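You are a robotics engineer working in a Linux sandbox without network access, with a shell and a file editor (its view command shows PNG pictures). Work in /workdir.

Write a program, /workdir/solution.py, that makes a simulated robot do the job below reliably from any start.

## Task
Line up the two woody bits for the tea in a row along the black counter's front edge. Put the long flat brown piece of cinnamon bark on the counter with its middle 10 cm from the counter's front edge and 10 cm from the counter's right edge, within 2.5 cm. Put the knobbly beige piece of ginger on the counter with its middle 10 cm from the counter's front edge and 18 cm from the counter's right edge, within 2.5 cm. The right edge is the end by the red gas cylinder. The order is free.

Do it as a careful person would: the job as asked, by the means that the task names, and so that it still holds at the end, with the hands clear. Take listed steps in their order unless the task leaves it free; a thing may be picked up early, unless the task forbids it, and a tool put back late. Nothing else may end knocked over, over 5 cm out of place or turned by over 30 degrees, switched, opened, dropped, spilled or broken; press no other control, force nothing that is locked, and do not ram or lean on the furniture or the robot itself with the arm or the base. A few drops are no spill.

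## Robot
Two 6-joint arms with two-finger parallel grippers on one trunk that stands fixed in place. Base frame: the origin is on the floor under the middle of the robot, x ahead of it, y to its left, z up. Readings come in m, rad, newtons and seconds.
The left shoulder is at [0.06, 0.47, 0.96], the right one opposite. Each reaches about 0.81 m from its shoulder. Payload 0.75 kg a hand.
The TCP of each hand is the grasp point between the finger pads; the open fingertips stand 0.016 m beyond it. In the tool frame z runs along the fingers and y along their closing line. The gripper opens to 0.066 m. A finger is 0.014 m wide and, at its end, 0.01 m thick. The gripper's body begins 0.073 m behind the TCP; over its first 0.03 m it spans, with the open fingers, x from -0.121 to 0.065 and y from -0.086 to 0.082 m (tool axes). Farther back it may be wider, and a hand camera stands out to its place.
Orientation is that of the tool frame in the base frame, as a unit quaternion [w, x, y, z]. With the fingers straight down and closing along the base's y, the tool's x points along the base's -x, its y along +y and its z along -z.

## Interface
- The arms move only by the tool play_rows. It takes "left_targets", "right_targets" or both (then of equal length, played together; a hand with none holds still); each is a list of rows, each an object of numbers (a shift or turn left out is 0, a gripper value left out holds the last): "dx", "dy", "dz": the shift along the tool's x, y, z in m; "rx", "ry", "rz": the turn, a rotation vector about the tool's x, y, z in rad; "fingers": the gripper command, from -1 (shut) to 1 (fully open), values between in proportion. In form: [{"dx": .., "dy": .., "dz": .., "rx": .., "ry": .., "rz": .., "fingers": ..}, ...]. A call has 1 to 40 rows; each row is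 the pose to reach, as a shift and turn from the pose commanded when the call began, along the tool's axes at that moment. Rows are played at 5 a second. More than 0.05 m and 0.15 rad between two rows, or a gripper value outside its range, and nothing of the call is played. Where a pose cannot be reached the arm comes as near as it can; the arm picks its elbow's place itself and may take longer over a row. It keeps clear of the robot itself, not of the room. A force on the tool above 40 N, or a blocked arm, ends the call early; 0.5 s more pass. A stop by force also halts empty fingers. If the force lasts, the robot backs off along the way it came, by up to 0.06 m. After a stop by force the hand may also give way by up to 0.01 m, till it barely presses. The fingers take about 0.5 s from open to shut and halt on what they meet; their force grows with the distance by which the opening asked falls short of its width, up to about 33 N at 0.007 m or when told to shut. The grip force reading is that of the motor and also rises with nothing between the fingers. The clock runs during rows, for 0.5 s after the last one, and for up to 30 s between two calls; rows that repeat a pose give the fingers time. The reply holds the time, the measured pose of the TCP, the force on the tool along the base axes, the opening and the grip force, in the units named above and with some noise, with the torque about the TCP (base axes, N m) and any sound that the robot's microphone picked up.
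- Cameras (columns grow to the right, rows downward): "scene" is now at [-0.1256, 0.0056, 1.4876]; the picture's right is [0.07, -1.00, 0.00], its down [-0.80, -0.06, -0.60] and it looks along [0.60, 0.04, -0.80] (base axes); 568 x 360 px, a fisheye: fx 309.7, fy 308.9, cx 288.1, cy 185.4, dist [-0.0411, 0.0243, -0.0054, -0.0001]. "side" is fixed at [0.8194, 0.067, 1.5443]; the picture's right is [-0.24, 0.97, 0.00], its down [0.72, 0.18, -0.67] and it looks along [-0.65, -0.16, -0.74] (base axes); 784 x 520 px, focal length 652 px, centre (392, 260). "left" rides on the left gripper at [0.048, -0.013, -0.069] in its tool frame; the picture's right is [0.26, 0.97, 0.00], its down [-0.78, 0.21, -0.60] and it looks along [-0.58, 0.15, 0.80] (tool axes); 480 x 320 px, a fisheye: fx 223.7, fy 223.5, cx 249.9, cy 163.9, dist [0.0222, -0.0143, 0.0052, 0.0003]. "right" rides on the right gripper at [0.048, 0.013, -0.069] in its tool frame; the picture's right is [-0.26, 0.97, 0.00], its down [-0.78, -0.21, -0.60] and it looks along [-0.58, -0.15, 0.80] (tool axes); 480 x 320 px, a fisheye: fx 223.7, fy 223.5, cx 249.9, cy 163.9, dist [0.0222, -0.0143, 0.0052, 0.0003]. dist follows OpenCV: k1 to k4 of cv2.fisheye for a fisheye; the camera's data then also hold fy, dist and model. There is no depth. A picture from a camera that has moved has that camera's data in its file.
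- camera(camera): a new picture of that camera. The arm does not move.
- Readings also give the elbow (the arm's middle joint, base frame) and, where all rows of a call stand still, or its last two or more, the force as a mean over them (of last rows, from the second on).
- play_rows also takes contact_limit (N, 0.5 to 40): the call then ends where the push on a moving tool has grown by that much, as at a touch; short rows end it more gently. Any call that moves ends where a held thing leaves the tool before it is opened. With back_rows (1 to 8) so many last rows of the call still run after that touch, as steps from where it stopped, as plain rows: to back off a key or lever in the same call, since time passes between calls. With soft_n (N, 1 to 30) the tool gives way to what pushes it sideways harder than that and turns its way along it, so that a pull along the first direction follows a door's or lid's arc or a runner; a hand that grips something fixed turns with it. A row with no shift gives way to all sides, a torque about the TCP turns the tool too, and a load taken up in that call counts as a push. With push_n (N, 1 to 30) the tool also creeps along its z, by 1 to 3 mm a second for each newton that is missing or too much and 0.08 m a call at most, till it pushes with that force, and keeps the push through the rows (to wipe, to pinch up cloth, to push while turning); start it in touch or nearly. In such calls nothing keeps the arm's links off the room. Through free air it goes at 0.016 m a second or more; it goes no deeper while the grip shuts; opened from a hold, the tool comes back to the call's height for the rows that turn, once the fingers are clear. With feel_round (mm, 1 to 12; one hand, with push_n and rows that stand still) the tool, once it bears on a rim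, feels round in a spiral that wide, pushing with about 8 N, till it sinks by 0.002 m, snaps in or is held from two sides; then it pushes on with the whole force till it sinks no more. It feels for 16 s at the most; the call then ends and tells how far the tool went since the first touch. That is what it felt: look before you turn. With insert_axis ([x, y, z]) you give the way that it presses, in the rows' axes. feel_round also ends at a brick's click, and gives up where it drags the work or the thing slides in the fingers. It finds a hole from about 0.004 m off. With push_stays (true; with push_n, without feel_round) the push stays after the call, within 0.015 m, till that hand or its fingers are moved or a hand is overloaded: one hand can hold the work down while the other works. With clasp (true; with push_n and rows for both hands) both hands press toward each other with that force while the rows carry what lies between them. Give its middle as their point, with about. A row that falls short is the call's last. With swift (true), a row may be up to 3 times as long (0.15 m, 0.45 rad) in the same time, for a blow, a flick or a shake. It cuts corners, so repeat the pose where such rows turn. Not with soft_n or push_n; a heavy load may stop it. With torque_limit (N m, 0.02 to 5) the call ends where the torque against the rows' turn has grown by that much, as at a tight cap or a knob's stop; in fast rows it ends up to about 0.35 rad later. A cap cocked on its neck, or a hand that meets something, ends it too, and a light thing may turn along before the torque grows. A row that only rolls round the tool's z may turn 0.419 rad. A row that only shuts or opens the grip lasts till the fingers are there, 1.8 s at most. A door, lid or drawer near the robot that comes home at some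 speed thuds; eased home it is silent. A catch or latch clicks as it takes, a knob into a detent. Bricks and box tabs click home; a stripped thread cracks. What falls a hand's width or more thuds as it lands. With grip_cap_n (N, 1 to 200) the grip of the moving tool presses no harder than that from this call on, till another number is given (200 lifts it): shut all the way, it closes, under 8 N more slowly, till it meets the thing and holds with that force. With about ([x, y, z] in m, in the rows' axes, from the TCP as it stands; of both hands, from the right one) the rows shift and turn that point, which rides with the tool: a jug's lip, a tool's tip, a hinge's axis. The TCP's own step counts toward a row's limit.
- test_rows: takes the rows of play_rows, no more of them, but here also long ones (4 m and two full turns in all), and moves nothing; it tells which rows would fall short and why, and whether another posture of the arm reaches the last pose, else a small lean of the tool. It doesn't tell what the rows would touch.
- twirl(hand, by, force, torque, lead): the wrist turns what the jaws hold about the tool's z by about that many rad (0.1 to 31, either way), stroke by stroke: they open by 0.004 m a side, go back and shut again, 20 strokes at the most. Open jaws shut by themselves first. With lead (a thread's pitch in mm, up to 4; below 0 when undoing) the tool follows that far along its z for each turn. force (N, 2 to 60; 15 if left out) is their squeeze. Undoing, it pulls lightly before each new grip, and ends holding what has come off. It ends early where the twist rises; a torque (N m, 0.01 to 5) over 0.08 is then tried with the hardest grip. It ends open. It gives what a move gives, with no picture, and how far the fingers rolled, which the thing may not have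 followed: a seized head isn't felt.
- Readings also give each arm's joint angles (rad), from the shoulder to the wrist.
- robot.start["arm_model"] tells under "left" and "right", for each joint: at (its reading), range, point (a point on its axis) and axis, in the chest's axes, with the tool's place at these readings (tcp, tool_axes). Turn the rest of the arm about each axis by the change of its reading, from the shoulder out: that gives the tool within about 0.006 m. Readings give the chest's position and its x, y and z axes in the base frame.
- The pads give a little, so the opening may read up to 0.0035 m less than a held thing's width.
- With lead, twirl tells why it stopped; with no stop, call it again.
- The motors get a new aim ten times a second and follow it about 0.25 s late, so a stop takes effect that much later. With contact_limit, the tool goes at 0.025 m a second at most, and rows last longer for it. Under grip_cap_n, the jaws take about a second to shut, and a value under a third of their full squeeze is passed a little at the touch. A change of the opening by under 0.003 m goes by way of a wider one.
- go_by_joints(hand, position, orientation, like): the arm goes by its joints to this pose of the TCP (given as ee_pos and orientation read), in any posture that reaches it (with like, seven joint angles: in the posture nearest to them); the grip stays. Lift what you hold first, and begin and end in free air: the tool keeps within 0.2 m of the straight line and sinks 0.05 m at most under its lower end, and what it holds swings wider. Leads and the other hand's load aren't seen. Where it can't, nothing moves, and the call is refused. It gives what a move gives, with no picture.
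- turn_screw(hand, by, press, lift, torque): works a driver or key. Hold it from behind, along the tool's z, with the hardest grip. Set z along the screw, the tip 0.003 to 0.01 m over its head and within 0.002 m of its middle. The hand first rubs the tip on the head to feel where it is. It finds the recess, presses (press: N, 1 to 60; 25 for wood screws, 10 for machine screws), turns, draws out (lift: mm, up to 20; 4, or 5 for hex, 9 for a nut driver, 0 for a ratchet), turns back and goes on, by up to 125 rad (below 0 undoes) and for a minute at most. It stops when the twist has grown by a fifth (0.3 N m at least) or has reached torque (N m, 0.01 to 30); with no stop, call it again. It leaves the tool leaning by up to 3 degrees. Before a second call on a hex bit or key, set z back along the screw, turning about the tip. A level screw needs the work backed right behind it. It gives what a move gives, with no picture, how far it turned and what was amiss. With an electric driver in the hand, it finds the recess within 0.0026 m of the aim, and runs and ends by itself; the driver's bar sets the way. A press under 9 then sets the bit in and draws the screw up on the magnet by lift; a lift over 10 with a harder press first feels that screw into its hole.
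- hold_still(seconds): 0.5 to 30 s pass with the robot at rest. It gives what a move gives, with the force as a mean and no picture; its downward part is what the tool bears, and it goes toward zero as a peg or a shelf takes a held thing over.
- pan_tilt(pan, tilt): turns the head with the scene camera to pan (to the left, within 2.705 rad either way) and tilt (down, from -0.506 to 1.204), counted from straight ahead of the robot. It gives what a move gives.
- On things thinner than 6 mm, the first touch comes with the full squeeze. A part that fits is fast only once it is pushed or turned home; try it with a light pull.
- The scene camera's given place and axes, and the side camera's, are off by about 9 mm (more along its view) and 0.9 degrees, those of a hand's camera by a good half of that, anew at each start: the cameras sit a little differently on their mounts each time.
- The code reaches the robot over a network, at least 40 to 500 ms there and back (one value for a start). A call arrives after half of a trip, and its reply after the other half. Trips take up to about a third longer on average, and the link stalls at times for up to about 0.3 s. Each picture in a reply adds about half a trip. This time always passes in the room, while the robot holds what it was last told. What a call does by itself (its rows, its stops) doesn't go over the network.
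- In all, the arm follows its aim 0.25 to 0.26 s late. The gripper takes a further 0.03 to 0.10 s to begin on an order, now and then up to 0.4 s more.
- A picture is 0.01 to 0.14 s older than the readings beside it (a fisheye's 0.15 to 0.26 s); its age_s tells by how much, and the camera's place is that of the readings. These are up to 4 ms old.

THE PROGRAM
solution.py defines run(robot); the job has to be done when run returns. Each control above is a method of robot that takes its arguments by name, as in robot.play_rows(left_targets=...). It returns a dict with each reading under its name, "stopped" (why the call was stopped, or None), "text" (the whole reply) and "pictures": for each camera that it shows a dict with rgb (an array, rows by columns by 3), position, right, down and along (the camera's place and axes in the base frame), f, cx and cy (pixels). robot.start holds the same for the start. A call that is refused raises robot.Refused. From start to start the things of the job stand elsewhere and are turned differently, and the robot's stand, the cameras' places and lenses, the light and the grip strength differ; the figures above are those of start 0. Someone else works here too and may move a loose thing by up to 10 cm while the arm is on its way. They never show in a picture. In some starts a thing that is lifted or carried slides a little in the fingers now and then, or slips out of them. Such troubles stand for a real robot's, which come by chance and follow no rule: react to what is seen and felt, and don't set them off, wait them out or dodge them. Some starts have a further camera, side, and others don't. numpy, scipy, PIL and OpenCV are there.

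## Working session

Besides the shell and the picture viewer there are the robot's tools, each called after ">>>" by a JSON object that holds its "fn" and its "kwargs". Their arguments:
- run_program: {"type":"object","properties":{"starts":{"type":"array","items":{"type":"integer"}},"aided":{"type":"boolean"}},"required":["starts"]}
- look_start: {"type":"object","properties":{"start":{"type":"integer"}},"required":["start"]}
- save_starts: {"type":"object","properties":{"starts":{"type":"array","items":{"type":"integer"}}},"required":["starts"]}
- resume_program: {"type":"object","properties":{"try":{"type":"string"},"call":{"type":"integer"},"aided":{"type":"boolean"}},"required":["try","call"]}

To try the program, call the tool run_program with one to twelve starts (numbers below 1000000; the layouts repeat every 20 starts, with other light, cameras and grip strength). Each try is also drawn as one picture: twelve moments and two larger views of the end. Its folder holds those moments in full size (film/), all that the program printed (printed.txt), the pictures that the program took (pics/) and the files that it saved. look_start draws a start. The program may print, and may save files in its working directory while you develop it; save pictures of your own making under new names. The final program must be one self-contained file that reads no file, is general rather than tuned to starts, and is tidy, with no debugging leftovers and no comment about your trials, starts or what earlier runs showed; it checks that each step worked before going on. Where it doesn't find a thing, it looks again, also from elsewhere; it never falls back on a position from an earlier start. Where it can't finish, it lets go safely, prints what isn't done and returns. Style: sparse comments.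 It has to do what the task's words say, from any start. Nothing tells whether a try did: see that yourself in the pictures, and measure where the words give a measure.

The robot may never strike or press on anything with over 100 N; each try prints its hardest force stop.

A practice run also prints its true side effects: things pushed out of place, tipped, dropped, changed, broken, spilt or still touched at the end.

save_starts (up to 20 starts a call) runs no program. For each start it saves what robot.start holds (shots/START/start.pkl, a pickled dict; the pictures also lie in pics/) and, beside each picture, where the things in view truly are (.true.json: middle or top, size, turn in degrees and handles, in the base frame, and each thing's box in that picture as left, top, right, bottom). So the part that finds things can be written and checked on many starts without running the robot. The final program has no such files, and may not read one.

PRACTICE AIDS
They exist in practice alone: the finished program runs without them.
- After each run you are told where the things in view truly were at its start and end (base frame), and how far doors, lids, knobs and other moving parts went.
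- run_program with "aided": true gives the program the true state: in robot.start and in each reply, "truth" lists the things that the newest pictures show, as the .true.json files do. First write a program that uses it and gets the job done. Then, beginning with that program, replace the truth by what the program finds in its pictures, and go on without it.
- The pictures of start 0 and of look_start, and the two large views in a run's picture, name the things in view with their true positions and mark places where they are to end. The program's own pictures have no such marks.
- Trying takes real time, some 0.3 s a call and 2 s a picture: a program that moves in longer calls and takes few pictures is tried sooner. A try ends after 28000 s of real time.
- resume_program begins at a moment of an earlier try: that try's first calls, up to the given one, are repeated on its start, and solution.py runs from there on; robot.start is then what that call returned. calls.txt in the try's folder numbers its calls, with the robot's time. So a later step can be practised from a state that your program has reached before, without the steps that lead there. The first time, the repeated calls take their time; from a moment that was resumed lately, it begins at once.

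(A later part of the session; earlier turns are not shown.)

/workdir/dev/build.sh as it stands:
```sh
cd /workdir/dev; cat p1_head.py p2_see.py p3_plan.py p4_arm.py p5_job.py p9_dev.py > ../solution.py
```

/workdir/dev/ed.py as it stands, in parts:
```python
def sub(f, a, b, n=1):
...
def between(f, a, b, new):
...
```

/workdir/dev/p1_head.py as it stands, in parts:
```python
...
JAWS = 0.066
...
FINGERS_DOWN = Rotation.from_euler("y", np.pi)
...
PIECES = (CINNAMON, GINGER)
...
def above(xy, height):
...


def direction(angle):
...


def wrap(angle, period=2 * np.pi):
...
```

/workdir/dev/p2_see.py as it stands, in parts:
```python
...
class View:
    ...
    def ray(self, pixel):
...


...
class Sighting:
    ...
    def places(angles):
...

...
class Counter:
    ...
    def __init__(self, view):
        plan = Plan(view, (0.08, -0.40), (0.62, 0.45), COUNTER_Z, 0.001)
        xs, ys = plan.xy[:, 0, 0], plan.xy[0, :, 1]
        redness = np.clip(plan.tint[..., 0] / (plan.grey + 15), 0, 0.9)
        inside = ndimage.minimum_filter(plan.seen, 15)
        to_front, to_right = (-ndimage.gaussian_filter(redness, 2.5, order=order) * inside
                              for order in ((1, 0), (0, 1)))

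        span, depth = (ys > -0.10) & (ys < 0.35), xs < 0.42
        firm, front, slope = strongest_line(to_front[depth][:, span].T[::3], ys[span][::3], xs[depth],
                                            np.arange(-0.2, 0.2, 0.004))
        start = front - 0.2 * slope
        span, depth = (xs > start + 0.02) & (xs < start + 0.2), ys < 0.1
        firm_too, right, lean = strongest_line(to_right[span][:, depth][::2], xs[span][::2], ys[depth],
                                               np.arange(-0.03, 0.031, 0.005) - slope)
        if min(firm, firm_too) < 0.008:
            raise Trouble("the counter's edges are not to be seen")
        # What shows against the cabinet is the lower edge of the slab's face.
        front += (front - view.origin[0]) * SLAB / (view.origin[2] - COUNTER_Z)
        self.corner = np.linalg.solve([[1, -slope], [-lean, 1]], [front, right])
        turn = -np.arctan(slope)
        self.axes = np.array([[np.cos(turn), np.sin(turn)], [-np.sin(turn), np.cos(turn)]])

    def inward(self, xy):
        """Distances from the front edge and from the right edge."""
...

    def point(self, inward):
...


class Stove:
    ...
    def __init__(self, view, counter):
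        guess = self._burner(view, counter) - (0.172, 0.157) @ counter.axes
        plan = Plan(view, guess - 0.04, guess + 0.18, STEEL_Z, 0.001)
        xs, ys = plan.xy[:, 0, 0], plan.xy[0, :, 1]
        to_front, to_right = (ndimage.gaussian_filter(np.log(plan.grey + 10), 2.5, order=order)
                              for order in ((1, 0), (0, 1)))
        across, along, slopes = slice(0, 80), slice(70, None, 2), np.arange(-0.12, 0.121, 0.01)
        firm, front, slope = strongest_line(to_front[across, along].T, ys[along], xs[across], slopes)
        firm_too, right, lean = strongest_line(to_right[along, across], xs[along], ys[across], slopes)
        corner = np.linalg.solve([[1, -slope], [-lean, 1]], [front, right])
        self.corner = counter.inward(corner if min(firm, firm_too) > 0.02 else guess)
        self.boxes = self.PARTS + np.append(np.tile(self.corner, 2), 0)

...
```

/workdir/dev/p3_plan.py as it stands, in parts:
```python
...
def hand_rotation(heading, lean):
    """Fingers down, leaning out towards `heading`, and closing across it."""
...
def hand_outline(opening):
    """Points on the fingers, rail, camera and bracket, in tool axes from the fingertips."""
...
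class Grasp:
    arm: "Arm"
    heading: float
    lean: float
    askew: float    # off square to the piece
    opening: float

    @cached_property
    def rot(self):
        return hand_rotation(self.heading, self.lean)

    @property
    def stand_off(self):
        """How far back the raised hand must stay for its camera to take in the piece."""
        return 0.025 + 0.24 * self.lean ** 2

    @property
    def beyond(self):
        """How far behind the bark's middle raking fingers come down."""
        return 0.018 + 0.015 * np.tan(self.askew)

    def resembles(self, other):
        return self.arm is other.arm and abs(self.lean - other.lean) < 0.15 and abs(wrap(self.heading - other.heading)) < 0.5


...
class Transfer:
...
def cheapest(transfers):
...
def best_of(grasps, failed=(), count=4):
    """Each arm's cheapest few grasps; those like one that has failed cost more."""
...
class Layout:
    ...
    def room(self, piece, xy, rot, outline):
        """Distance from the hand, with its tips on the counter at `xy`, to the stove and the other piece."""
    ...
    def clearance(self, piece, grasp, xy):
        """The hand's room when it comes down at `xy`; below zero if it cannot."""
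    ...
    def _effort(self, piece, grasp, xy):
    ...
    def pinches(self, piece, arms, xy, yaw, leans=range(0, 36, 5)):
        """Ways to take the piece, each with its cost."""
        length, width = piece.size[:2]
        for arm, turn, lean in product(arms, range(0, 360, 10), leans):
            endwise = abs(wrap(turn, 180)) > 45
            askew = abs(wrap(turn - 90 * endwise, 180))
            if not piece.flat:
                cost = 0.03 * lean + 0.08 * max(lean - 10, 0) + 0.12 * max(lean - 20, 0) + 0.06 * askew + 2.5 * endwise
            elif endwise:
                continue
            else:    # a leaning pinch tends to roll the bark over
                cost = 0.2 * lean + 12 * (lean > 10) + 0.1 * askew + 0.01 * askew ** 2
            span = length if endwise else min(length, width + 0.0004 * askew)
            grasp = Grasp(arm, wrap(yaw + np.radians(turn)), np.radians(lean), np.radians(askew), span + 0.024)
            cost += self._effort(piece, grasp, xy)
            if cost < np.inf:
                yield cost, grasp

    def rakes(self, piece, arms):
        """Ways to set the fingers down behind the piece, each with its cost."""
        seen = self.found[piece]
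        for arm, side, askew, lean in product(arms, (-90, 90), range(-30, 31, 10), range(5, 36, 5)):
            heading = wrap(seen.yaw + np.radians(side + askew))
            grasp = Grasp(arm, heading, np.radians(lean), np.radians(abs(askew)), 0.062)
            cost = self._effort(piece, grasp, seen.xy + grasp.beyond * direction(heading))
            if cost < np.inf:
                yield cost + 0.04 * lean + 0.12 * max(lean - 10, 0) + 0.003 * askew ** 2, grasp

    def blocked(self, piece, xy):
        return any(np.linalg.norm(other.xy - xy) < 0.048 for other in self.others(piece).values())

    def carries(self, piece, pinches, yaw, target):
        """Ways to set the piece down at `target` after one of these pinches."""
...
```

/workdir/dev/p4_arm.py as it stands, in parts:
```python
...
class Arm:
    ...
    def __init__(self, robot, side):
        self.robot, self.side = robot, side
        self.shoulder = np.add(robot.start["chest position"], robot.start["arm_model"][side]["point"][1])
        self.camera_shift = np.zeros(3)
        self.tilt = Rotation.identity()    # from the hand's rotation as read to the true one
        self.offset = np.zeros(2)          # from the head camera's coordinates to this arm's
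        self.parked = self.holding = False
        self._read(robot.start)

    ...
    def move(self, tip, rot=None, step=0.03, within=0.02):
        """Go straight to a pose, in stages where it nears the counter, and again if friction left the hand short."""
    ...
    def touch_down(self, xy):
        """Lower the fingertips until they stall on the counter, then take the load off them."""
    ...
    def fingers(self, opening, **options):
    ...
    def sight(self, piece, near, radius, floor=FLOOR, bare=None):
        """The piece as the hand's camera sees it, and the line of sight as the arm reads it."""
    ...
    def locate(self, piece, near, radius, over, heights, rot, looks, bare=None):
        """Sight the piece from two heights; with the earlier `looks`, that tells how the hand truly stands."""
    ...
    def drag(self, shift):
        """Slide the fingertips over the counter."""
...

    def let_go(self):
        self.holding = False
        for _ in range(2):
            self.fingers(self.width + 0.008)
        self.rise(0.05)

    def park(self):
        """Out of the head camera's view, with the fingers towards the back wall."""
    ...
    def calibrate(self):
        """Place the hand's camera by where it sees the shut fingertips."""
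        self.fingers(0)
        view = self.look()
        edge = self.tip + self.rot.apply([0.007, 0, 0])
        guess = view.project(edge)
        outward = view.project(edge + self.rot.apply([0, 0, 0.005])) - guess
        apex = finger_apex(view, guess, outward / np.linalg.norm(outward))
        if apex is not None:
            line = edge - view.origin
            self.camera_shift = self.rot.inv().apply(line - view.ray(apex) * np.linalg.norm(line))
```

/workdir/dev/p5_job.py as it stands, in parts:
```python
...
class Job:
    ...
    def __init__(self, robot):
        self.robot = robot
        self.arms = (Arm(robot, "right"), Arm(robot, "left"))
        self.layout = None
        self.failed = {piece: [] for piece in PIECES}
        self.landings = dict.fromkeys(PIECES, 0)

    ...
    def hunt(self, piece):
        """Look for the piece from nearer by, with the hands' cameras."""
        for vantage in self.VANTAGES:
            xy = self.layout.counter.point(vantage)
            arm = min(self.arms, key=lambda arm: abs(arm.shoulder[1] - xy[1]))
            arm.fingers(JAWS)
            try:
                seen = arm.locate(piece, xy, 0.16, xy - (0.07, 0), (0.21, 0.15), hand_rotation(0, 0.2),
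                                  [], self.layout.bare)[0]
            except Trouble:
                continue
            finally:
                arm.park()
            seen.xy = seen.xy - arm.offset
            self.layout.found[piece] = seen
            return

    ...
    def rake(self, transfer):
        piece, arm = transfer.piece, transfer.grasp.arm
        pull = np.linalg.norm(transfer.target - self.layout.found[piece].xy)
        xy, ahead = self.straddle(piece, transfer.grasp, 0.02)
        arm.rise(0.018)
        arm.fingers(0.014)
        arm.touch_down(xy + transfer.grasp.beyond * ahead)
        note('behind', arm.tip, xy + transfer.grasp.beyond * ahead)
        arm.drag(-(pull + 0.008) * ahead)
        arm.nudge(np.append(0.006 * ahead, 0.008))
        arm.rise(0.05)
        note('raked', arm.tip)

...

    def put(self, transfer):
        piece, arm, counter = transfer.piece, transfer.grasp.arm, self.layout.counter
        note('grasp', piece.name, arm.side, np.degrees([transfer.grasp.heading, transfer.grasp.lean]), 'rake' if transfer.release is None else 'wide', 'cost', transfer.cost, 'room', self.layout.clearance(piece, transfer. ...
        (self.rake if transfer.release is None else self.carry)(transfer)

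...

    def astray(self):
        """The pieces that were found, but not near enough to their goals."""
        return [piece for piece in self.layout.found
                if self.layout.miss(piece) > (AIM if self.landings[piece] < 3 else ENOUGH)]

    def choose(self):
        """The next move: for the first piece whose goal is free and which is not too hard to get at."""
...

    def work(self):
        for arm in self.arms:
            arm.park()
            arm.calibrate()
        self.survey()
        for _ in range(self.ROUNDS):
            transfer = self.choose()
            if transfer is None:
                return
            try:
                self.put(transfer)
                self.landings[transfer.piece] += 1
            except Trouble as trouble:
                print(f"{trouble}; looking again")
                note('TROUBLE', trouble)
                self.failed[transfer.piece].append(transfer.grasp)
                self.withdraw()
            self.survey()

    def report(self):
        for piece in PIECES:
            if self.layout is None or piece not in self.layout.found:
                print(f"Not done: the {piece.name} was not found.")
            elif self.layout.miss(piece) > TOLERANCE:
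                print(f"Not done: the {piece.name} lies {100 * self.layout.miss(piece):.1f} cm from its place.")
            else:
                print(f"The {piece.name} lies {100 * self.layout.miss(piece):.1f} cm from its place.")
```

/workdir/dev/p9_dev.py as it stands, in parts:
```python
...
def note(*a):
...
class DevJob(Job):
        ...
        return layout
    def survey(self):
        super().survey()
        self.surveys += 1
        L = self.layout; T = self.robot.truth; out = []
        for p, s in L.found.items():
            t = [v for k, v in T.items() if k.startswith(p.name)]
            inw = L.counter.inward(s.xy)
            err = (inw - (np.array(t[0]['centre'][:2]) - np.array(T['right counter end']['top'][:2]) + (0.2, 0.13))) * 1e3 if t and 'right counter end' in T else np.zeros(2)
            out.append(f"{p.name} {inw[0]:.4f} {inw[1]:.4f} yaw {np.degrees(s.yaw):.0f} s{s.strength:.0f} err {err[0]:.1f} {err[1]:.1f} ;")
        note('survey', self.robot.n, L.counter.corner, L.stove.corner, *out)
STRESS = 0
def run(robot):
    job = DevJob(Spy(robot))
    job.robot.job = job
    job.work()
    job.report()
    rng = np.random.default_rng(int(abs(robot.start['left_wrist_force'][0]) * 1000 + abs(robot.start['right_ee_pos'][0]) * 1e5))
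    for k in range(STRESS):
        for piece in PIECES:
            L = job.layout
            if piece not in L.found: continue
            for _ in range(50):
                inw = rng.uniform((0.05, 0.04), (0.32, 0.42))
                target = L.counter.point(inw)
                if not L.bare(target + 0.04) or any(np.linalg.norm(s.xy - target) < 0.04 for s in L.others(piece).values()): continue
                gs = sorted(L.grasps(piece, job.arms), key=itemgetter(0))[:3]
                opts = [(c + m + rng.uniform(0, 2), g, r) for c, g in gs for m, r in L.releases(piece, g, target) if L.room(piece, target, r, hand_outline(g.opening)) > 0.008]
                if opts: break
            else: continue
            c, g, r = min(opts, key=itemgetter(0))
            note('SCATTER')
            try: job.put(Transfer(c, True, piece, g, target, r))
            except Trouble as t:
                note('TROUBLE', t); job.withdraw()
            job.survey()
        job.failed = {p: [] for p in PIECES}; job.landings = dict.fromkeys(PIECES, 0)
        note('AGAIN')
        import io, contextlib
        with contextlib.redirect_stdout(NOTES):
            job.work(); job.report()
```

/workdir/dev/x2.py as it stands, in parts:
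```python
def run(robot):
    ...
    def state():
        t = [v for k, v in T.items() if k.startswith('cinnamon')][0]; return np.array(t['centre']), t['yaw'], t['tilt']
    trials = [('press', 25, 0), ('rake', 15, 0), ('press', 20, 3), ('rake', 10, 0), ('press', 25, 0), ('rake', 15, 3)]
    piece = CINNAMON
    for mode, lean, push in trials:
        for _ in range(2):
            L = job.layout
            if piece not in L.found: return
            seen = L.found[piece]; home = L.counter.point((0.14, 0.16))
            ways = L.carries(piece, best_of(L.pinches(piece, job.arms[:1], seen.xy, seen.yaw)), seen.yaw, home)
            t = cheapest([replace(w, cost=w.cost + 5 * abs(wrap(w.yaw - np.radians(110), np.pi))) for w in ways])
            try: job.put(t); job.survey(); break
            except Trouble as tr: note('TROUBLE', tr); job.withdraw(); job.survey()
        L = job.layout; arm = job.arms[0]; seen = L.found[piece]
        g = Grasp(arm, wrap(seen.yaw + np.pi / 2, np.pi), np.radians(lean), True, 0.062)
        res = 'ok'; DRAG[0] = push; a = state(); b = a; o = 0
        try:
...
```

View /workdir/out/show.png

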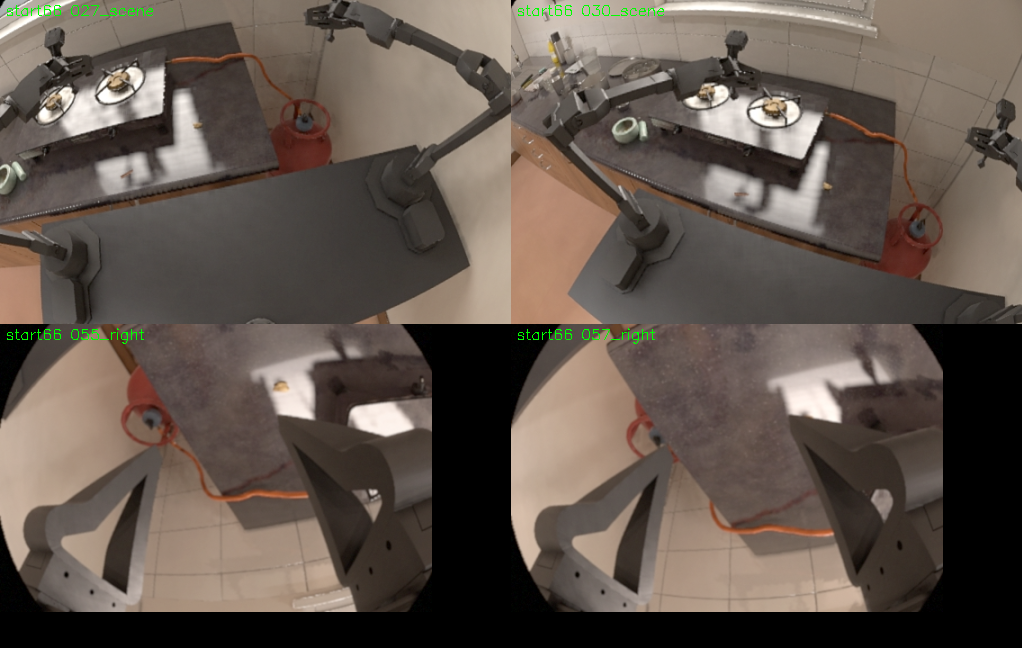

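```bash
cd /workdir/dev; python - <<'EOF'
from ed import *
# planner: depth of the rake is part of the grasp
between('p3_plan.py','    askew: float','    @cached_property','''    opening: float
    beyond: float = 0.0    # raking fingers come down this far behind the piece's middle

''')
between('p3_plan.py','    @property\n    def beyond','    def resembles','')
sub('p3_plan.py','np.radians(lean), np.radians(askew), span + 0.024)','np.radians(lean), span + 0.024)')
between('p3_plan.py','        """Ways to set the fingers down behind','    def blocked','''        """Ways to set the fingers down behind the piece or, for want of room, on it; each with its cost."""
        seen = self.found[piece]
        for arm, side, askew, lean, on_it in product(arms, (-90, 90), range(-30, 31, 10), range(5, 36, 5), (0, 1)):
            heading = wrap(seen.yaw + np.radians(side + askew))
            beyond = 0.007 if on_it else 0.018 + 0.015 * np.tan(np.radians(abs(askew)))
            grasp = Grasp(arm, heading, np.radians(lean), 0.062, beyond)
            cost = self._effort(piece, grasp, seen.xy + beyond * direction(heading))
            if cost < np.inf:
                yield cost + 0.04 * lean + 0.12 * max(lean - 10, 0) + 0.003 * askew ** 2 + 5 * on_it, grasp

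''')
sub('p2_see.py','[front, right])\n        turn =','[front, right]) + BEVEL\n        turn =')
sub('p1_head.py','STEEL_Z,','BEVEL = 0.002\nSTEEL_Z,')

# arm
sub('p4_arm.py','self.parked = self.holding = False','self.parked = self.holding = self.calibrated = False')
sub('p4_arm.py','''            self.camera_shift = self.rot.inv().apply(line - view.ray(apex) * np.linalg.norm(line))
''','''            self.camera_shift = self.rot.inv().apply(line - view.ray(apex) * np.linalg.norm(line))
        self.calibrated = True
''')
sub('p4_arm.py','''    def let_go(self):''','''    def set_down(self):
        """Lower whatever is still in the fingers onto the counter."""
        if self.holding:
            self.fingers(0)
            if self.width > 0.003:
                self.touch_down(self.tip[:2])

    def let_go(self):''')

between('p5_job.py','        for vantage in self.VANTAGES','    def survey','''        rot, back = hand_rotation(0, 0.2), np.array([0.05, 0])
        for xy in self.layout.counter.point(self.VANTAGES):
            arm = min(self.arms, key=lambda arm: abs(arm.shoulder[1] - xy[1]))
            with suppress(Trouble):
                arm.fingers(JAWS)
                arm.move(above(xy - back, 0.2), rot)
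                near = arm.sight(piece, xy, 0.16, bare=self.layout.bare)[0].xy
                seen = arm.locate(piece, near, 0.04, near - back, (0.2, 0.14), rot, [])[0]
                self.layout.found[piece] = replace(seen, xy=seen.xy - arm.offset)
            arm.park()
            if piece in self.layout.found:
                return

''')
sub('p5_job.py','''            arm.park()
        for pose in''','''            arm.park()
            if not arm.calibrated:
                arm.calibrate()
        for pose in''')
sub('p5_job.py','arm.drag(-(pull + 0.008) * ahead)','arm.drag(-(pull + transfer.grasp.beyond - 0.01) * ahead)')
between('p5_job.py','    def put(self','    def astray','''    def perform(self, transfer):
        note('grasp', transfer.piece.name, transfer.grasp.arm.side, np.degrees([transfer.grasp.heading, transfer.grasp.lean]), 'rake' if transfer.release is None else 'wide', 'cost', transfer.cost, 'room', self.layout.clearance(transfer.piece, transfer.grasp, self.layout.found[transfer.piece].xy), transfer.grasp.beyond, 'to', self.layout.counter.inward(transfer.target), transfer.release is not None and np.degrees((transfer.release * FINGERS_DOWN.inv()).as_euler('ZYX')[:2]))
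        try:
            (self.rake if transfer.release is None else self.carry)(transfer)
        except MISHAPS:
            self.failed[transfer.piece].append(transfer.grasp)
            raise
        self.moves[transfer.piece] += 1

    def withdraw(self):
        """Set down what is held, open the fingers and take the hands away."""
        for arm in self.arms:
            if not arm.parked:
                for step in (arm.set_down, arm.let_go, arm.park):
                    with suppress(*MISHAPS):
                        step()

''')
sub('p5_job.py','MISHAPS','self.mishaps',0)
sub('p5_job.py','self.landings = dict.fromkeys(PIECES, 0)','self.moves = dict.fromkeys(PIECES, 0)\n        self.mishaps = (Trouble, robot.Refused)')
sub('p5_job.py','self.landings[piece] < 3','self.moves[piece] < 5')
between('p5_job.py','    def work','    def report','''    def work(self):
        """Look, make one move, and look again, until both pieces are seen in their places."""
        for _ in range(self.ROUNDS):
            try:
                self.survey()
                transfer = self.choose()
                if transfer is None:
                    return
                self.perform(transfer)
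            except self.mishaps as mishap:
                print(f"{mishap}; looking again")
                note('TROUBLE', mishap)
                self.withdraw()
        with suppress(*self.mishaps):
            self.survey()

''')
sub('p9_dev.py','job.landings','job.moves'); sub('p9_dev.py','job.put(','job.perform(')
between('p9_dev.py','                gs = sorted(','            note(\'SCATTER\')','''                seen = L.found[piece]
                opts = [replace(w, cost=w.cost + rng.uniform(0, 2)) for w in L.carries(piece, best_of(L.pinches(piece, job.arms, seen.xy, seen.yaw)), seen.yaw, target) if L.room(piece, target, w.release, hand_outline(w.grasp.opening)) > 0.006]
                if opts: break
            else: continue
''')
sub('p9_dev.py','job.perform(Transfer(c, True, piece, g, target, r))','job.perform(cheapest(opts))')
open('p8_run.py','w').write('''

def run(robot):
    job = Job(robot)
    job.work()
    job.report()
''')
open('final.sh','w').write('''cd /workdir/dev; cat p1_head.py p2_see.py p3_plan.py p4_arm.py p5_job.py p8_run.py | grep -v -E '^ *(note\\(|log( =|\\.append))' > ../solution.py
''')
EOF
sh final.sh; python -m pyflakes ../solution.py; awk 'length>120' ../solution.py; sh build.sh; python b2.py | cut -c1-200; sed -i 's/^STRESS = 0/STRESS = 2/' ../solution.py
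```

```text
        return self.arm is other.arm and abs(self.lean - other.lean) < 0.15 and abs(wrap(self.heading - other.heading)) < 0.5
            firsts = [cheapest(self.carries(piece, pinches[::2], seen.yaw, xy)) for xy in self.counter.point(self.STOPOVERS)
 0 | c [0.153 0.24 ] [RAKE l h20 l20 c5.8 r33 >[0.068 0.209]][r h110 l0 c0.7 r48] 4.1s| g [0.197 0.029] [r h3 l0 c0.5 r74] 0.3s
 1 | c [0.139 0.335] [RAKE l h0 l20 c9.1 r36 >[0.064 0.335]][l h-90 l0 c2.8 r38] 1.9s| g [0.211 0.171] [l h-61 l10 c2.3 r13] 0.4s
 2 | c [0.054 0.39 ] [l h-70 l0 c2.5 r39] 0.2s| g [0.183 0.205] [l h25 l15 c2.3 r16] 0.4s
 3 | c [0.072 0.22 ] [r h110 l0 c1.5 r42] 0.3s| g [0.161 0.161] [r h-2 l5 c0.8 r30] 0.4s
 4 | c [0.133 0.227] [RAKE l h30 l10 c5.5 r37 >[0.055 0.182]][r h120 l0 c1.9 r75] 4.3s| g [0.169 0.046] [r h111 l10 c1.0 r47] 0.5s
 5 | c [0.081 0.325] [l h-70 l10 c3.0 r18] 1.8s| g [0.175 0.187] [l h-105 l5 c1.4 r14] 0.6s
 6 | c [0.071 0.42 ] [l h-70 l0 c2.8 r22] 0.2s| g [0.182 0.197] [r h75 l20 c2.6 r53] 0.5s
 7 | c [0.136 0.341] [RAKE l h10 l25 c10.1 r35 >[0.062 0.328]][l h-80 l10 c4.0 r37] 2.8s| g [0.159 0.145] [l h-11 l20 c3.1 r23] 1.3s
 8 | c [0.063 0.214] [r h110 l0 c0.9 r52] 0.3s| g [0.177 0.094] [r h90 l0 c0.4 r35] 0.4s
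 9 | c [0.091 0.319] [RAKE l h20 l10 c5.4 r40 >[0.063 0.309]][l h-70 l0 c2.5 r30] 1.9s| g [0.222 0.058] [r h109 l10 c1.0 r80] 0.5s
10 | c [0.126 0.253] [RAKE l h20 l10 c7.1 r34 >[0.07  0.232]][l h-70 l10 c3.8 r39] 6.0s| g [0.192 0.018] [r h92 l10 c1.7 r72] 0.2s
11 | c [0.094 0.361] [RAKE l h20 l10 c5.7 r39 >[0.066 0.351]][l h-70 l0 c2.6 r27] 1.7s| g [0.149 0.066] [r h7 l10 c1.3 r24] 0.5s
12 | c [0.108 0.232] [RAKE l h20 l5 c3.9 r30 >[0.066 0.217]][r h110 l0 c1.1 r49] 2.5s| g [0.224 0.089] [r h-4 l0 c0.6 r88] 0.5s
13 | c [0.132 0.377] [RAKE l h10 l20 c11.5 r32 >[0.058 0.364]][l h-80 l0 c4.7 r38 >[0.07 0.2 ]][r h100 l5 c1.7 r47] 2.7s| g [0.161 0.142] [r h-29 l10 c2.4 r26] 0.4s
14 | c [0.095 0.176] [r h110 l0 c0.5 r40] 0.3s| g [0.165 0.056] [r h-23 l0 c0.8 r55] 0.4s
15 | c [0.097 0.333] [RAKE l h10 l5 c5.8 r30 >[0.067 0.328]][l h-80 l0 c2.7 r29] 1.8s| g [0.225 0.129] [l h-65 l20 c2.6 r40] 0.4s
16 | c [0.121 0.233] [RAKE l h20 l5 c5.4 r30 >[0.079 0.218]][l h-70 l0 c2.5 r36] 3.7s| g [0.175 0.08 ] [r h-2 l10 c1.2 r50] 0.4s
17 | c [0.085 0.412] [l h-70 l10 c3.2 r15] 1.1s| g [0.196 0.223] [r h72 l30 c6.7 r37] 1.5s
18 | c [0.106 0.27 ] [RAKE l h20 l5 c5.4 r30 >[0.064 0.255]][l h-70 l0 c2.5 r37] 3.0s| g [0.193 0.082] [r h25 l10 c0.8 r51] 0.5s
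19 | c [0.092 0.184] [r h110 l0 c0.5 r36] 0.3s| g [0.186 0.043] [r h140 l0 c0.9 r71] 0.3s
python3.13: No module named pyflakes
```

>>> {"fn": "run_program", "kwargs": {"starts": [73,81,87,83,85,97], "aided": true}}

```text
start 73: the program ran to its end; ended at 892 s after 667 calls; force stops 0; side effects: none; picture: runs/018_start73/film.png
truly, at the start (base frame, m): cinnamon bark piece middle [0.382, 0.177, 0.852], turned -70.0 degrees; right counter end top [0.45, -0.07, 0.85], turned -90.0 degrees; ginger piece middle [0.411, -0.058, 0.857], turned 151.0 degrees; right burner knob middle [0.437, 0.247, 0.906], turned to 0.0 degrees (shut 0.0, open 165.0); right pan support middle [0.615, 0.229, 0.953], turned -92.0 degrees; gas stove middle [0.609, 0.356, 0.906], turned -92.0 degrees; left burner knob middle [0.445, 0.517, 0.906], turned to 0.0 degrees (shut 0.0, open 165.0)
truly, at the end (base frame, m): cinnamon bark piece middle [0.352, -0.101, 0.852], turned -134.0 degrees; right counter end top [0.45, -0.07, 0.85], turned -90.0 degrees; ginger piece middle [0.352, -0.017, 0.857], turned 149.0 degrees; right burner knob middle [0.437, 0.247, 0.906], turned to 0.0 degrees (shut 0.0, open 165.0); right pan support middle [0.615, 0.229, 0.953], turned -92.0 degrees; gas stove middle [0.609, 0.356, 0.906], turned -92.0 degrees; left burner knob middle [0.445, 0.517, 0.906], turned to 0.0 degrees (shut 0.0, open 165.0); left pan support middle [0.623, 0.499, 0.953], turned -92.0 degrees; marble pestle middle [0.435, 0.69, 0.865], turned -134.0 degrees; gas hose middle [0.729, -0.238, 0.743]
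truly, parts that move: right burner knob turns from 0 (shut) to 165 (open) degrees: 0 at the start, 0 to 0 on the way, 0 at the end; left burner knob turns from 0 (shut) to 165 (open) degrees: 0 at the start, 0 to 0 on the way, 0 at the end; right pantry cupboard door turns from 0 (shut) to 108 (open) degrees: 0 at the start, 0 to 0 on the way, 0 at the end
The cinnamon lies 0.3 cm from its place.
The ginger lies 0.4 cm from its place.

start 81: the program ran to its end; ended at 887 s after 747 calls; force stops 0; side effects: none; picture: runs/018_start81/film.png
truly, at the start (base frame, m): cinnamon bark piece middle [0.339, 0.185, 0.852], turned -70.0 degrees; right counter end top [0.4, -0.02, 0.85], turned -90.0 degrees; ginger piece middle [0.411, 0.021, 0.857], turned 129.0 degrees; right burner knob middle [0.387, 0.297, 0.906], turned to 0.0 degrees (shut 0.0, open 165.0); right pan support middle [0.565, 0.279, 0.953], turned -92.0 degrees; gas stove middle [0.559, 0.406, 0.906], turned -92.0 degrees; left burner knob middle [0.395, 0.567, 0.906], turned to 0.0 degrees (shut 0.0, open 165.0); gas hose middle [0.679, -0.188, 0.743]
truly, at the end (base frame, m): cinnamon bark piece middle [0.296, -0.052, 0.852], turned -100.0 degrees; right counter end top [0.4, -0.02, 0.85], turned -90.0 degrees; ginger piece middle [0.297, 0.028, 0.857], turned 133.0 degrees; right pan support middle [0.565, 0.279, 0.953], turned -92.0 degrees; right burner knob middle [0.387, 0.297, 0.906], turned to 0.0 degrees (shut 0.0, open 165.0); gas stove middle [0.559, 0.406, 0.906], turned -92.0 degrees; left pan support middle [0.573, 0.549, 0.953], turned -92.0 degrees; left burner knob middle [0.395, 0.567, 0.906], turned to 0.0 degrees (shut 0.0, open 165.0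); gas hose middle [0.679, -0.188, 0.743]
truly, parts that move: right burner knob turns from 0 (shut) to 165 (open) degrees: 0 at the start, 0 to 0 on the way, 0 at the end; left burner knob turns from 0 (shut) to 165 (open) degrees: 0 at the start, 0 to 0 on the way, 0 at the end; right pantry cupboard door turns from 0 (shut) to 108 (open) degrees: 0 at the start, 0 to 0 on the way, 0 at the end; gas regulator switch turns from 0 (shut) to 90 (open) degrees: 90 at the start, 90 to 90 on the way, 90 at the end
The cinnamon lies 0.2 cm from its place.
The ginger lies 0.5 cm from its place.

start 87: the program ran to its end; ended at 1141 s after 735 calls; force stops 0; side effects: none; picture: runs/018_start87/film.png
truly, at the start (base frame, m): cinnamon bark piece middle [0.386, 0.191, 0.852], turned -70.0 degrees; right counter end top [0.45, -0.02, 0.85], turned -90.0 degrees; ginger piece middle [0.409, -0.005, 0.857], turned -11.0 degrees; right burner knob middle [0.437, 0.297, 0.906], turned to 0.0 degrees (shut 0.0, open 165.0); right pan support middle [0.615, 0.279, 0.953], turned -92.0 degrees; gas stove middle [0.609, 0.406, 0.906], turned -92.0 degrees; left burner knob middle [0.445, 0.567, 0.906], turned to 0.0 degrees (shut 0.0, open 165.0); left pan support middle [0.623, 0.549, 0.953], turned -92.0 degrees
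truly, at the end (base frame, m): cinnamon bark piece middle [0.354, -0.056, 0.852], turned -51.0 degrees; right counter end top [0.45, -0.02, 0.85], turned -90.0 degrees; ginger piece middle [0.35, 0.024, 0.857], turned 25.0 degrees; right burner knob middle [0.437, 0.297, 0.906], turned to 0.0 degrees (shut 0.0, open 165.0); right pan support middle [0.615, 0.279, 0.953], turned -92.0 degrees; gas stove middle [0.609, 0.406, 0.906], turned -92.0 degrees; left pan support middle [0.623, 0.549, 0.953], turned -92.0 degrees; left burner knob middle [0.445, 0.567, 0.906], turned to 0.0 degrees (shut 0.0, open 165.0)
truly, parts that move: right burner knob turns from 0 (shut) to 165 (open) degrees: 0 at the start, 0 to 0 on the way, 0 at the end; left burner knob turns from 0 (shut) to 165 (open) degrees: 0 at the start, 0 to 0 on the way, 0 at the end; right pantry cupboard door turns from 0 (shut) to 108 (open) degrees: 0 at the start, 0 to 0 on the way, 0 at the end; gas regulator switch turns from 0 (shut) to 90 (open) degrees: 90 at the start, 90 to 90 on the way, 90 at the end
The cinnamon lies 0.5 cm from its place.
The ginger lies 0.1 cm from its place.

start 83: the program ran to its end; ended at 777 s after 624 calls; force stops 0; side effects: none; picture: runs/018_start83/film.png
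truly, at the start (base frame, m): cinnamon bark piece middle [0.272, 0.02, 0.852], turned -70.0 degrees; right counter end top [0.4, -0.07, 0.85], turned -90.0 degrees; ginger piece middle [0.361, -0.039, 0.857], turned -2.0 degrees; right burner knob middle [0.387, 0.247, 0.906], turned to 0.0 degrees (shut 0.0, open 165.0); right pan support middle [0.565, 0.229, 0.953], turned -92.0 degrees; gas stove middle [0.559, 0.356, 0.906], turned -92.0 degrees
truly, at the end (base frame, m): cinnamon bark piece middle [0.302, -0.1, 0.852], turned -146.0 degrees; right counter end top [0.4, -0.07, 0.85], turned -90.0 degrees; ginger piece middle [0.305, -0.019, 0.857], turned -20.0 degrees; gas stove middle [0.559, 0.356, 0.906], turned -92.0 degrees; right pan support middle [0.565, 0.229, 0.953], turned -92.0 degrees; left pan support middle [0.573, 0.499, 0.953], turned -92.0 degrees; right burner knob middle [0.387, 0.247, 0.906], turned to 0.0 degrees (shut 0.0, open 165.0); left burner knob middle [0.395, 0.516, 0.906], turned to 0.0 degrees (shut 0.0, open 165.0); marble pestle middle [0.385, 0.69, 0.865], turned -134.0 degrees; gas hose middle [0.679, -0.239, 0.743]
truly, parts that move: right burner knob turns from 0 (shut) to 165 (open) degrees: 0 at the start, 0 to 0 on the way, 0 at the end; left burner knob turns from 0 (shut) to 165 (open) degrees: 0 at the start, 0 to 0 on the way, 0 at the end; right pantry cupboard door turns from 0 (shut) to 108 (open) degrees: 0 at the start, 0 to 0 on the way, 0 at the end
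The cinnamon lies 0.3 cm from its place.
The ginger lies 0.1 cm from its place.

start 85: the program ran to its end; ended at 958 s after 598 calls; force stops 0; side effects: none; picture: runs/018_start85/film.png
truly, at the start (base frame, m): cinnamon bark piece middle [0.281, 0.175, 0.852], turned -70.0 degrees; right counter end top [0.4, -0.02, 0.85], turned -90.0 degrees; ginger piece middle [0.375, 0.037, 0.857], turned 75.0 degrees; right burner knob middle [0.387, 0.297, 0.906], turned to 0.0 degrees (shut 0.0, open 165.0); right pan support middle [0.565, 0.279, 0.953], turned -92.0 degrees; gas stove middle [0.559, 0.406, 0.906], turned -92.0 degrees; left burner knob middle [0.395, 0.566, 0.906], turned to 0.0 degrees (shut 0.0, open 165.0); left pan support middle [0.573, 0.549, 0.953], turned -92.0 degrees; gas hose middle [0.679, -0.189, 0.743]
truly, at the end (base frame, m): cinnamon bark piece middle [0.297, -0.056, 0.852], turned -66.0 degrees; right counter end top [0.4, -0.02, 0.85], turned -90.0 degrees; ginger piece middle [0.296, 0.019, 0.857], turned -155.0 degrees; right pan support middle [0.565, 0.279, 0.953], turned -92.0 degrees; right burner knob middle [0.387, 0.297, 0.906], turned to 0.0 degrees (shut 0.0, open 165.0); gas stove middle [0.559, 0.406, 0.906], turned -92.0 degrees; left pan support middle [0.573, 0.549, 0.953], turned -92.0 degrees; left burner knob middle [0.395, 0.566, 0.906], turned to 0.0 degrees (shut 0.0, open 165.0); gas hose middle [0.679, -0.189, 0.743]
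truly, parts that move: right burner knob turns from 0 (shut) to 165 (open) degrees: 0 at the start, 0 to 0 on the way, 0 at the end; left burner knob turns from 0 (shut) to 165 (open) degrees: 0 at the start, 0 to 0 on the way, 0 at the end; right pantry cupboard door turns from 0 (shut) to 108 (open) degrees: 0 at the start, 0 to 0 on the way, 0 at the end
The cinnamon lies 0.9 cm from its place.
The ginger lies 0.4 cm from its place.

start 97: the program ran to its end; ended at 1062 s after 812 calls; force stops 0; side effects: none; picture: runs/018_start97/film.png
truly, at the start (base frame, m): cinnamon bark piece middle [0.285, 0.262, 0.852], turned -70.0 degrees; right counter end top [0.4, -0.02, 0.85], turned -90.0 degrees; ginger piece middle [0.396, 0.073, 0.857], turned -68.0 degrees; right burner knob middle [0.387, 0.297, 0.906], turned to 0.0 degrees (shut 0.0, open 165.0); right pan support middle [0.565, 0.279, 0.953], turned -92.0 degrees; gas stove middle [0.559, 0.406, 0.906], turned -92.0 degrees; left burner knob middle [0.395, 0.566, 0.906], turned to 0.0 degrees (shut 0.0, open 165.0); left pan support middle [0.573, 0.549, 0.953], turned -92.0 degrees; gas hose middle [0.679, -0.189, 0.743]
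truly, at the end (base frame, m): cinnamon bark piece middle [0.298, -0.052, 0.852], turned -87.0 degrees; right counter end top [0.4, -0.02, 0.85], turned -90.0 degrees; ginger piece middle [0.301, 0.028, 0.857], turned -101.0 degrees; right pan support middle [0.565, 0.279, 0.953], turned -92.0 degrees; right burner knob middle [0.387, 0.297, 0.906], turned to 0.0 degrees (shut 0.0, open 165.0); gas stove middle [0.559, 0.406, 0.906], turned -92.0 degrees; left pan support middle [0.573, 0.549, 0.953], turned -92.0 degrees; left burner knob middle [0.395, 0.566, 0.906], turned to 0.0 degrees (shut 0.0, open 165.0); gas hose middle [0.679, -0.189, 0.743]
truly, parts that move: right burner knob turns from 0 (shut) to 165 (open) degrees: 0 at the start, 0 to 0 on the way, 0 at the end; left burner knob turns from 0 (shut) to 165 (open) degrees: 0 at the start, 0 to 0 on the way, 0 at the end; right pantry cupboard door turns from 0 (shut) to 108 (open) degrees: 0 at the start, 0 to 0 on the way, 0 at the end
The cinnamon lies 0.6 cm from its place.
The ginger lies 0.3 cm from its place.
```

```bash
cd /workdir/dev; python summ.py 018 | cut -c1-220; grep -h -E '^survey' ../runs/018_start85/notes.txt | cut -c1-170 | tail -3
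```

```text
018_start73 F20 cLr25~0 cLw0(7) cRw5(7) gRw10(20) cLw35'(7) 
   STOP 299 stopped in row 2 (left hand): the held thing left the tool; the commanded pose is now the  [13.4, -17.7, 3.0]
   TROUBLE stopped in row 2 (left hand): the held thing left the tool; the commanded pose is now the measured one
   gLw20(20) 
   MOVED 348 ginger p [0.358, -0.017, 0.895] 139.0 -> [0.359, 0.015, 0.857] 144.0 0
   STOP 348 stopped in row 4 (left hand): the held thing left the tool; the commanded pose is now the  [-10.1, 16.3, -1.6]
   TROUBLE stopped in row 4 (left hand): the held thing left the tool; the commanded pose is now the measured one
   > gLw15 
   MOVED 394 ginger p [0.359, 0.015, 0.857] 144.0 -> [0.362, 0.021, 0.857] 146.0 0
  (21) 0.2 0.1 cRw0(6) gLw15 
   MOVED 510 ginger p [0.35, -0.017, 0.857] 146.0 -> [0.356, -0.019, 0.857] 119.0 0
  (20) > cRw0(6) gLw10 
   MOVED 637 ginger p [0.394, 0.066, 0.857] 177.0 -> [0.395, 0.071, 0.857] 180.0 0
  (20) 0.3 0.1
018_start81 F20 cLr20~180 cLw0(6) cRw0(6) gLw10(21) cRw0(7) gRw10(20) > cRw0(7) gRw10(20) 0.4 0.5 cRw0(7) gLw0(20) > cRw5(7) gLw0 
   MOVED 717 ginger p [0.301, 0.072, 0.857] 137.0 -> [0.296, 0.071, 0.857] 126.0 1
  (20) 0.2 0.1
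018_start83 F18 cRw0(7) gRw10(20) cRw0(7) gRw10(26) > cRw0(6) gRw25'(25) 0.2 0.3 cRw0(6) gLw10(20) > cRw0(7) gLw5(20) 0.2 0.5
018_start85 F20 cLw5(7) gLw5(21) cRw0(7) gLw10(20) > cRw0(7) gLw10(24) 
   MOVED 350 ginger p [0.295, 0.013, 0.882] 121.0 -> [0.288, 0.019, 0.857] -174.0 0
   STOP 350 stopped in row 3 (left hand): the held thing left the tool; the commanded pose is now the  [-1.3, 3.1, -1.4]
   TROUBLE stopped in row 3 (left hand): the held thing left the tool; the commanded pose is now the measured one
   0.2 1.1 cRw0(7) gLw10(22) > cRw0(6) gLw5(21) 0.1 0.5
018_start87 F21 cLr25~180 cLw5 
   MOVED 92 cinnamon [0.321, 0.169, 0.852] -66.0 -> [0.315, 0.166, 0.852] -65.0 178
  (7) gLw20'(20) cLw10(7) gLw10(20) > cLw5(7) gLw20'(20) 0.6 0.4 cLw10(7) gRw20(20) > cLw10(7) gRw20 
   MOVED 707 ginger p [0.507, -0.062, 0.857] 42.0 -> [0.504, -0.056, 0.857] 44.0 1
  (20) 0.6 0.4
018_start97 F25 cLw5(7) gRw20 
   MOVED 97 ginger p [0.396, 0.073, 0.857] -68.0 -> [0.389, 0.076, 0.857] -66.0 2
  (25) cRw5(7) gRw15(20) > cRw10 
   MOVED 282 cinnamon [0.366, 0.017, 0.852] -95.0 -> [0.372, 0.052, 0.852] -102.0 0
   TROUBLE the cinnamon is not in the fingers
   cLw0(7) cRw0(7) gRw30' 
   MOVED 476 ginger p [0.493, 0.031, 0.857] -109.0 -> [0.499, 0.035, 0.857] -143.0 0
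  (20) gLw0(20) 0.1 0.0 cLw10(7) gRw10(22) > cLw10(7) gRw5(22) 0.2 0.0
cinnamon goal err mean [1.  1.9] sd [1.  1.6] max [2.7 4.7] 6
ginger goal err mean [0.9 1.4] sd [1.6 3. ] max [3.  6.1] 6
{('c', 'rake', True): [3, 0], ('c', 'wide', False): [31, 1], ('g', 'wide', False): [19, 1], ('c', 'wide', True): [0, 1], ('g', 'wide', True): [10, 1]}
survey 480 [ 0.2071 -0.151 ] [0.1919 0.2874] cinnamon 0.1519 0.1277 yaw 114 s17 err 4.9 5.7 ; ginger 0.1240 0.3165 yaw -170 s28 err 4.0 11.5 ;
survey 541 [ 0.2071 -0.151 ] [0.1925 0.2872] cinnamon 0.0992 0.0993 yaw 115 s20 err 2.2 5.3 ; ginger 0.1239 0.3164 yaw -169 s27 err 3.9 11.4 ;
survey 598 [ 0.2071 -0.151 ] [0.1917 0.2867] cinnamon 0.0993 0.0989 yaw 115 s19 err 2.3 4.9 ; ginger 0.0993 0.1749 yaw -171 s33 err 3.3 5.9 ;
```

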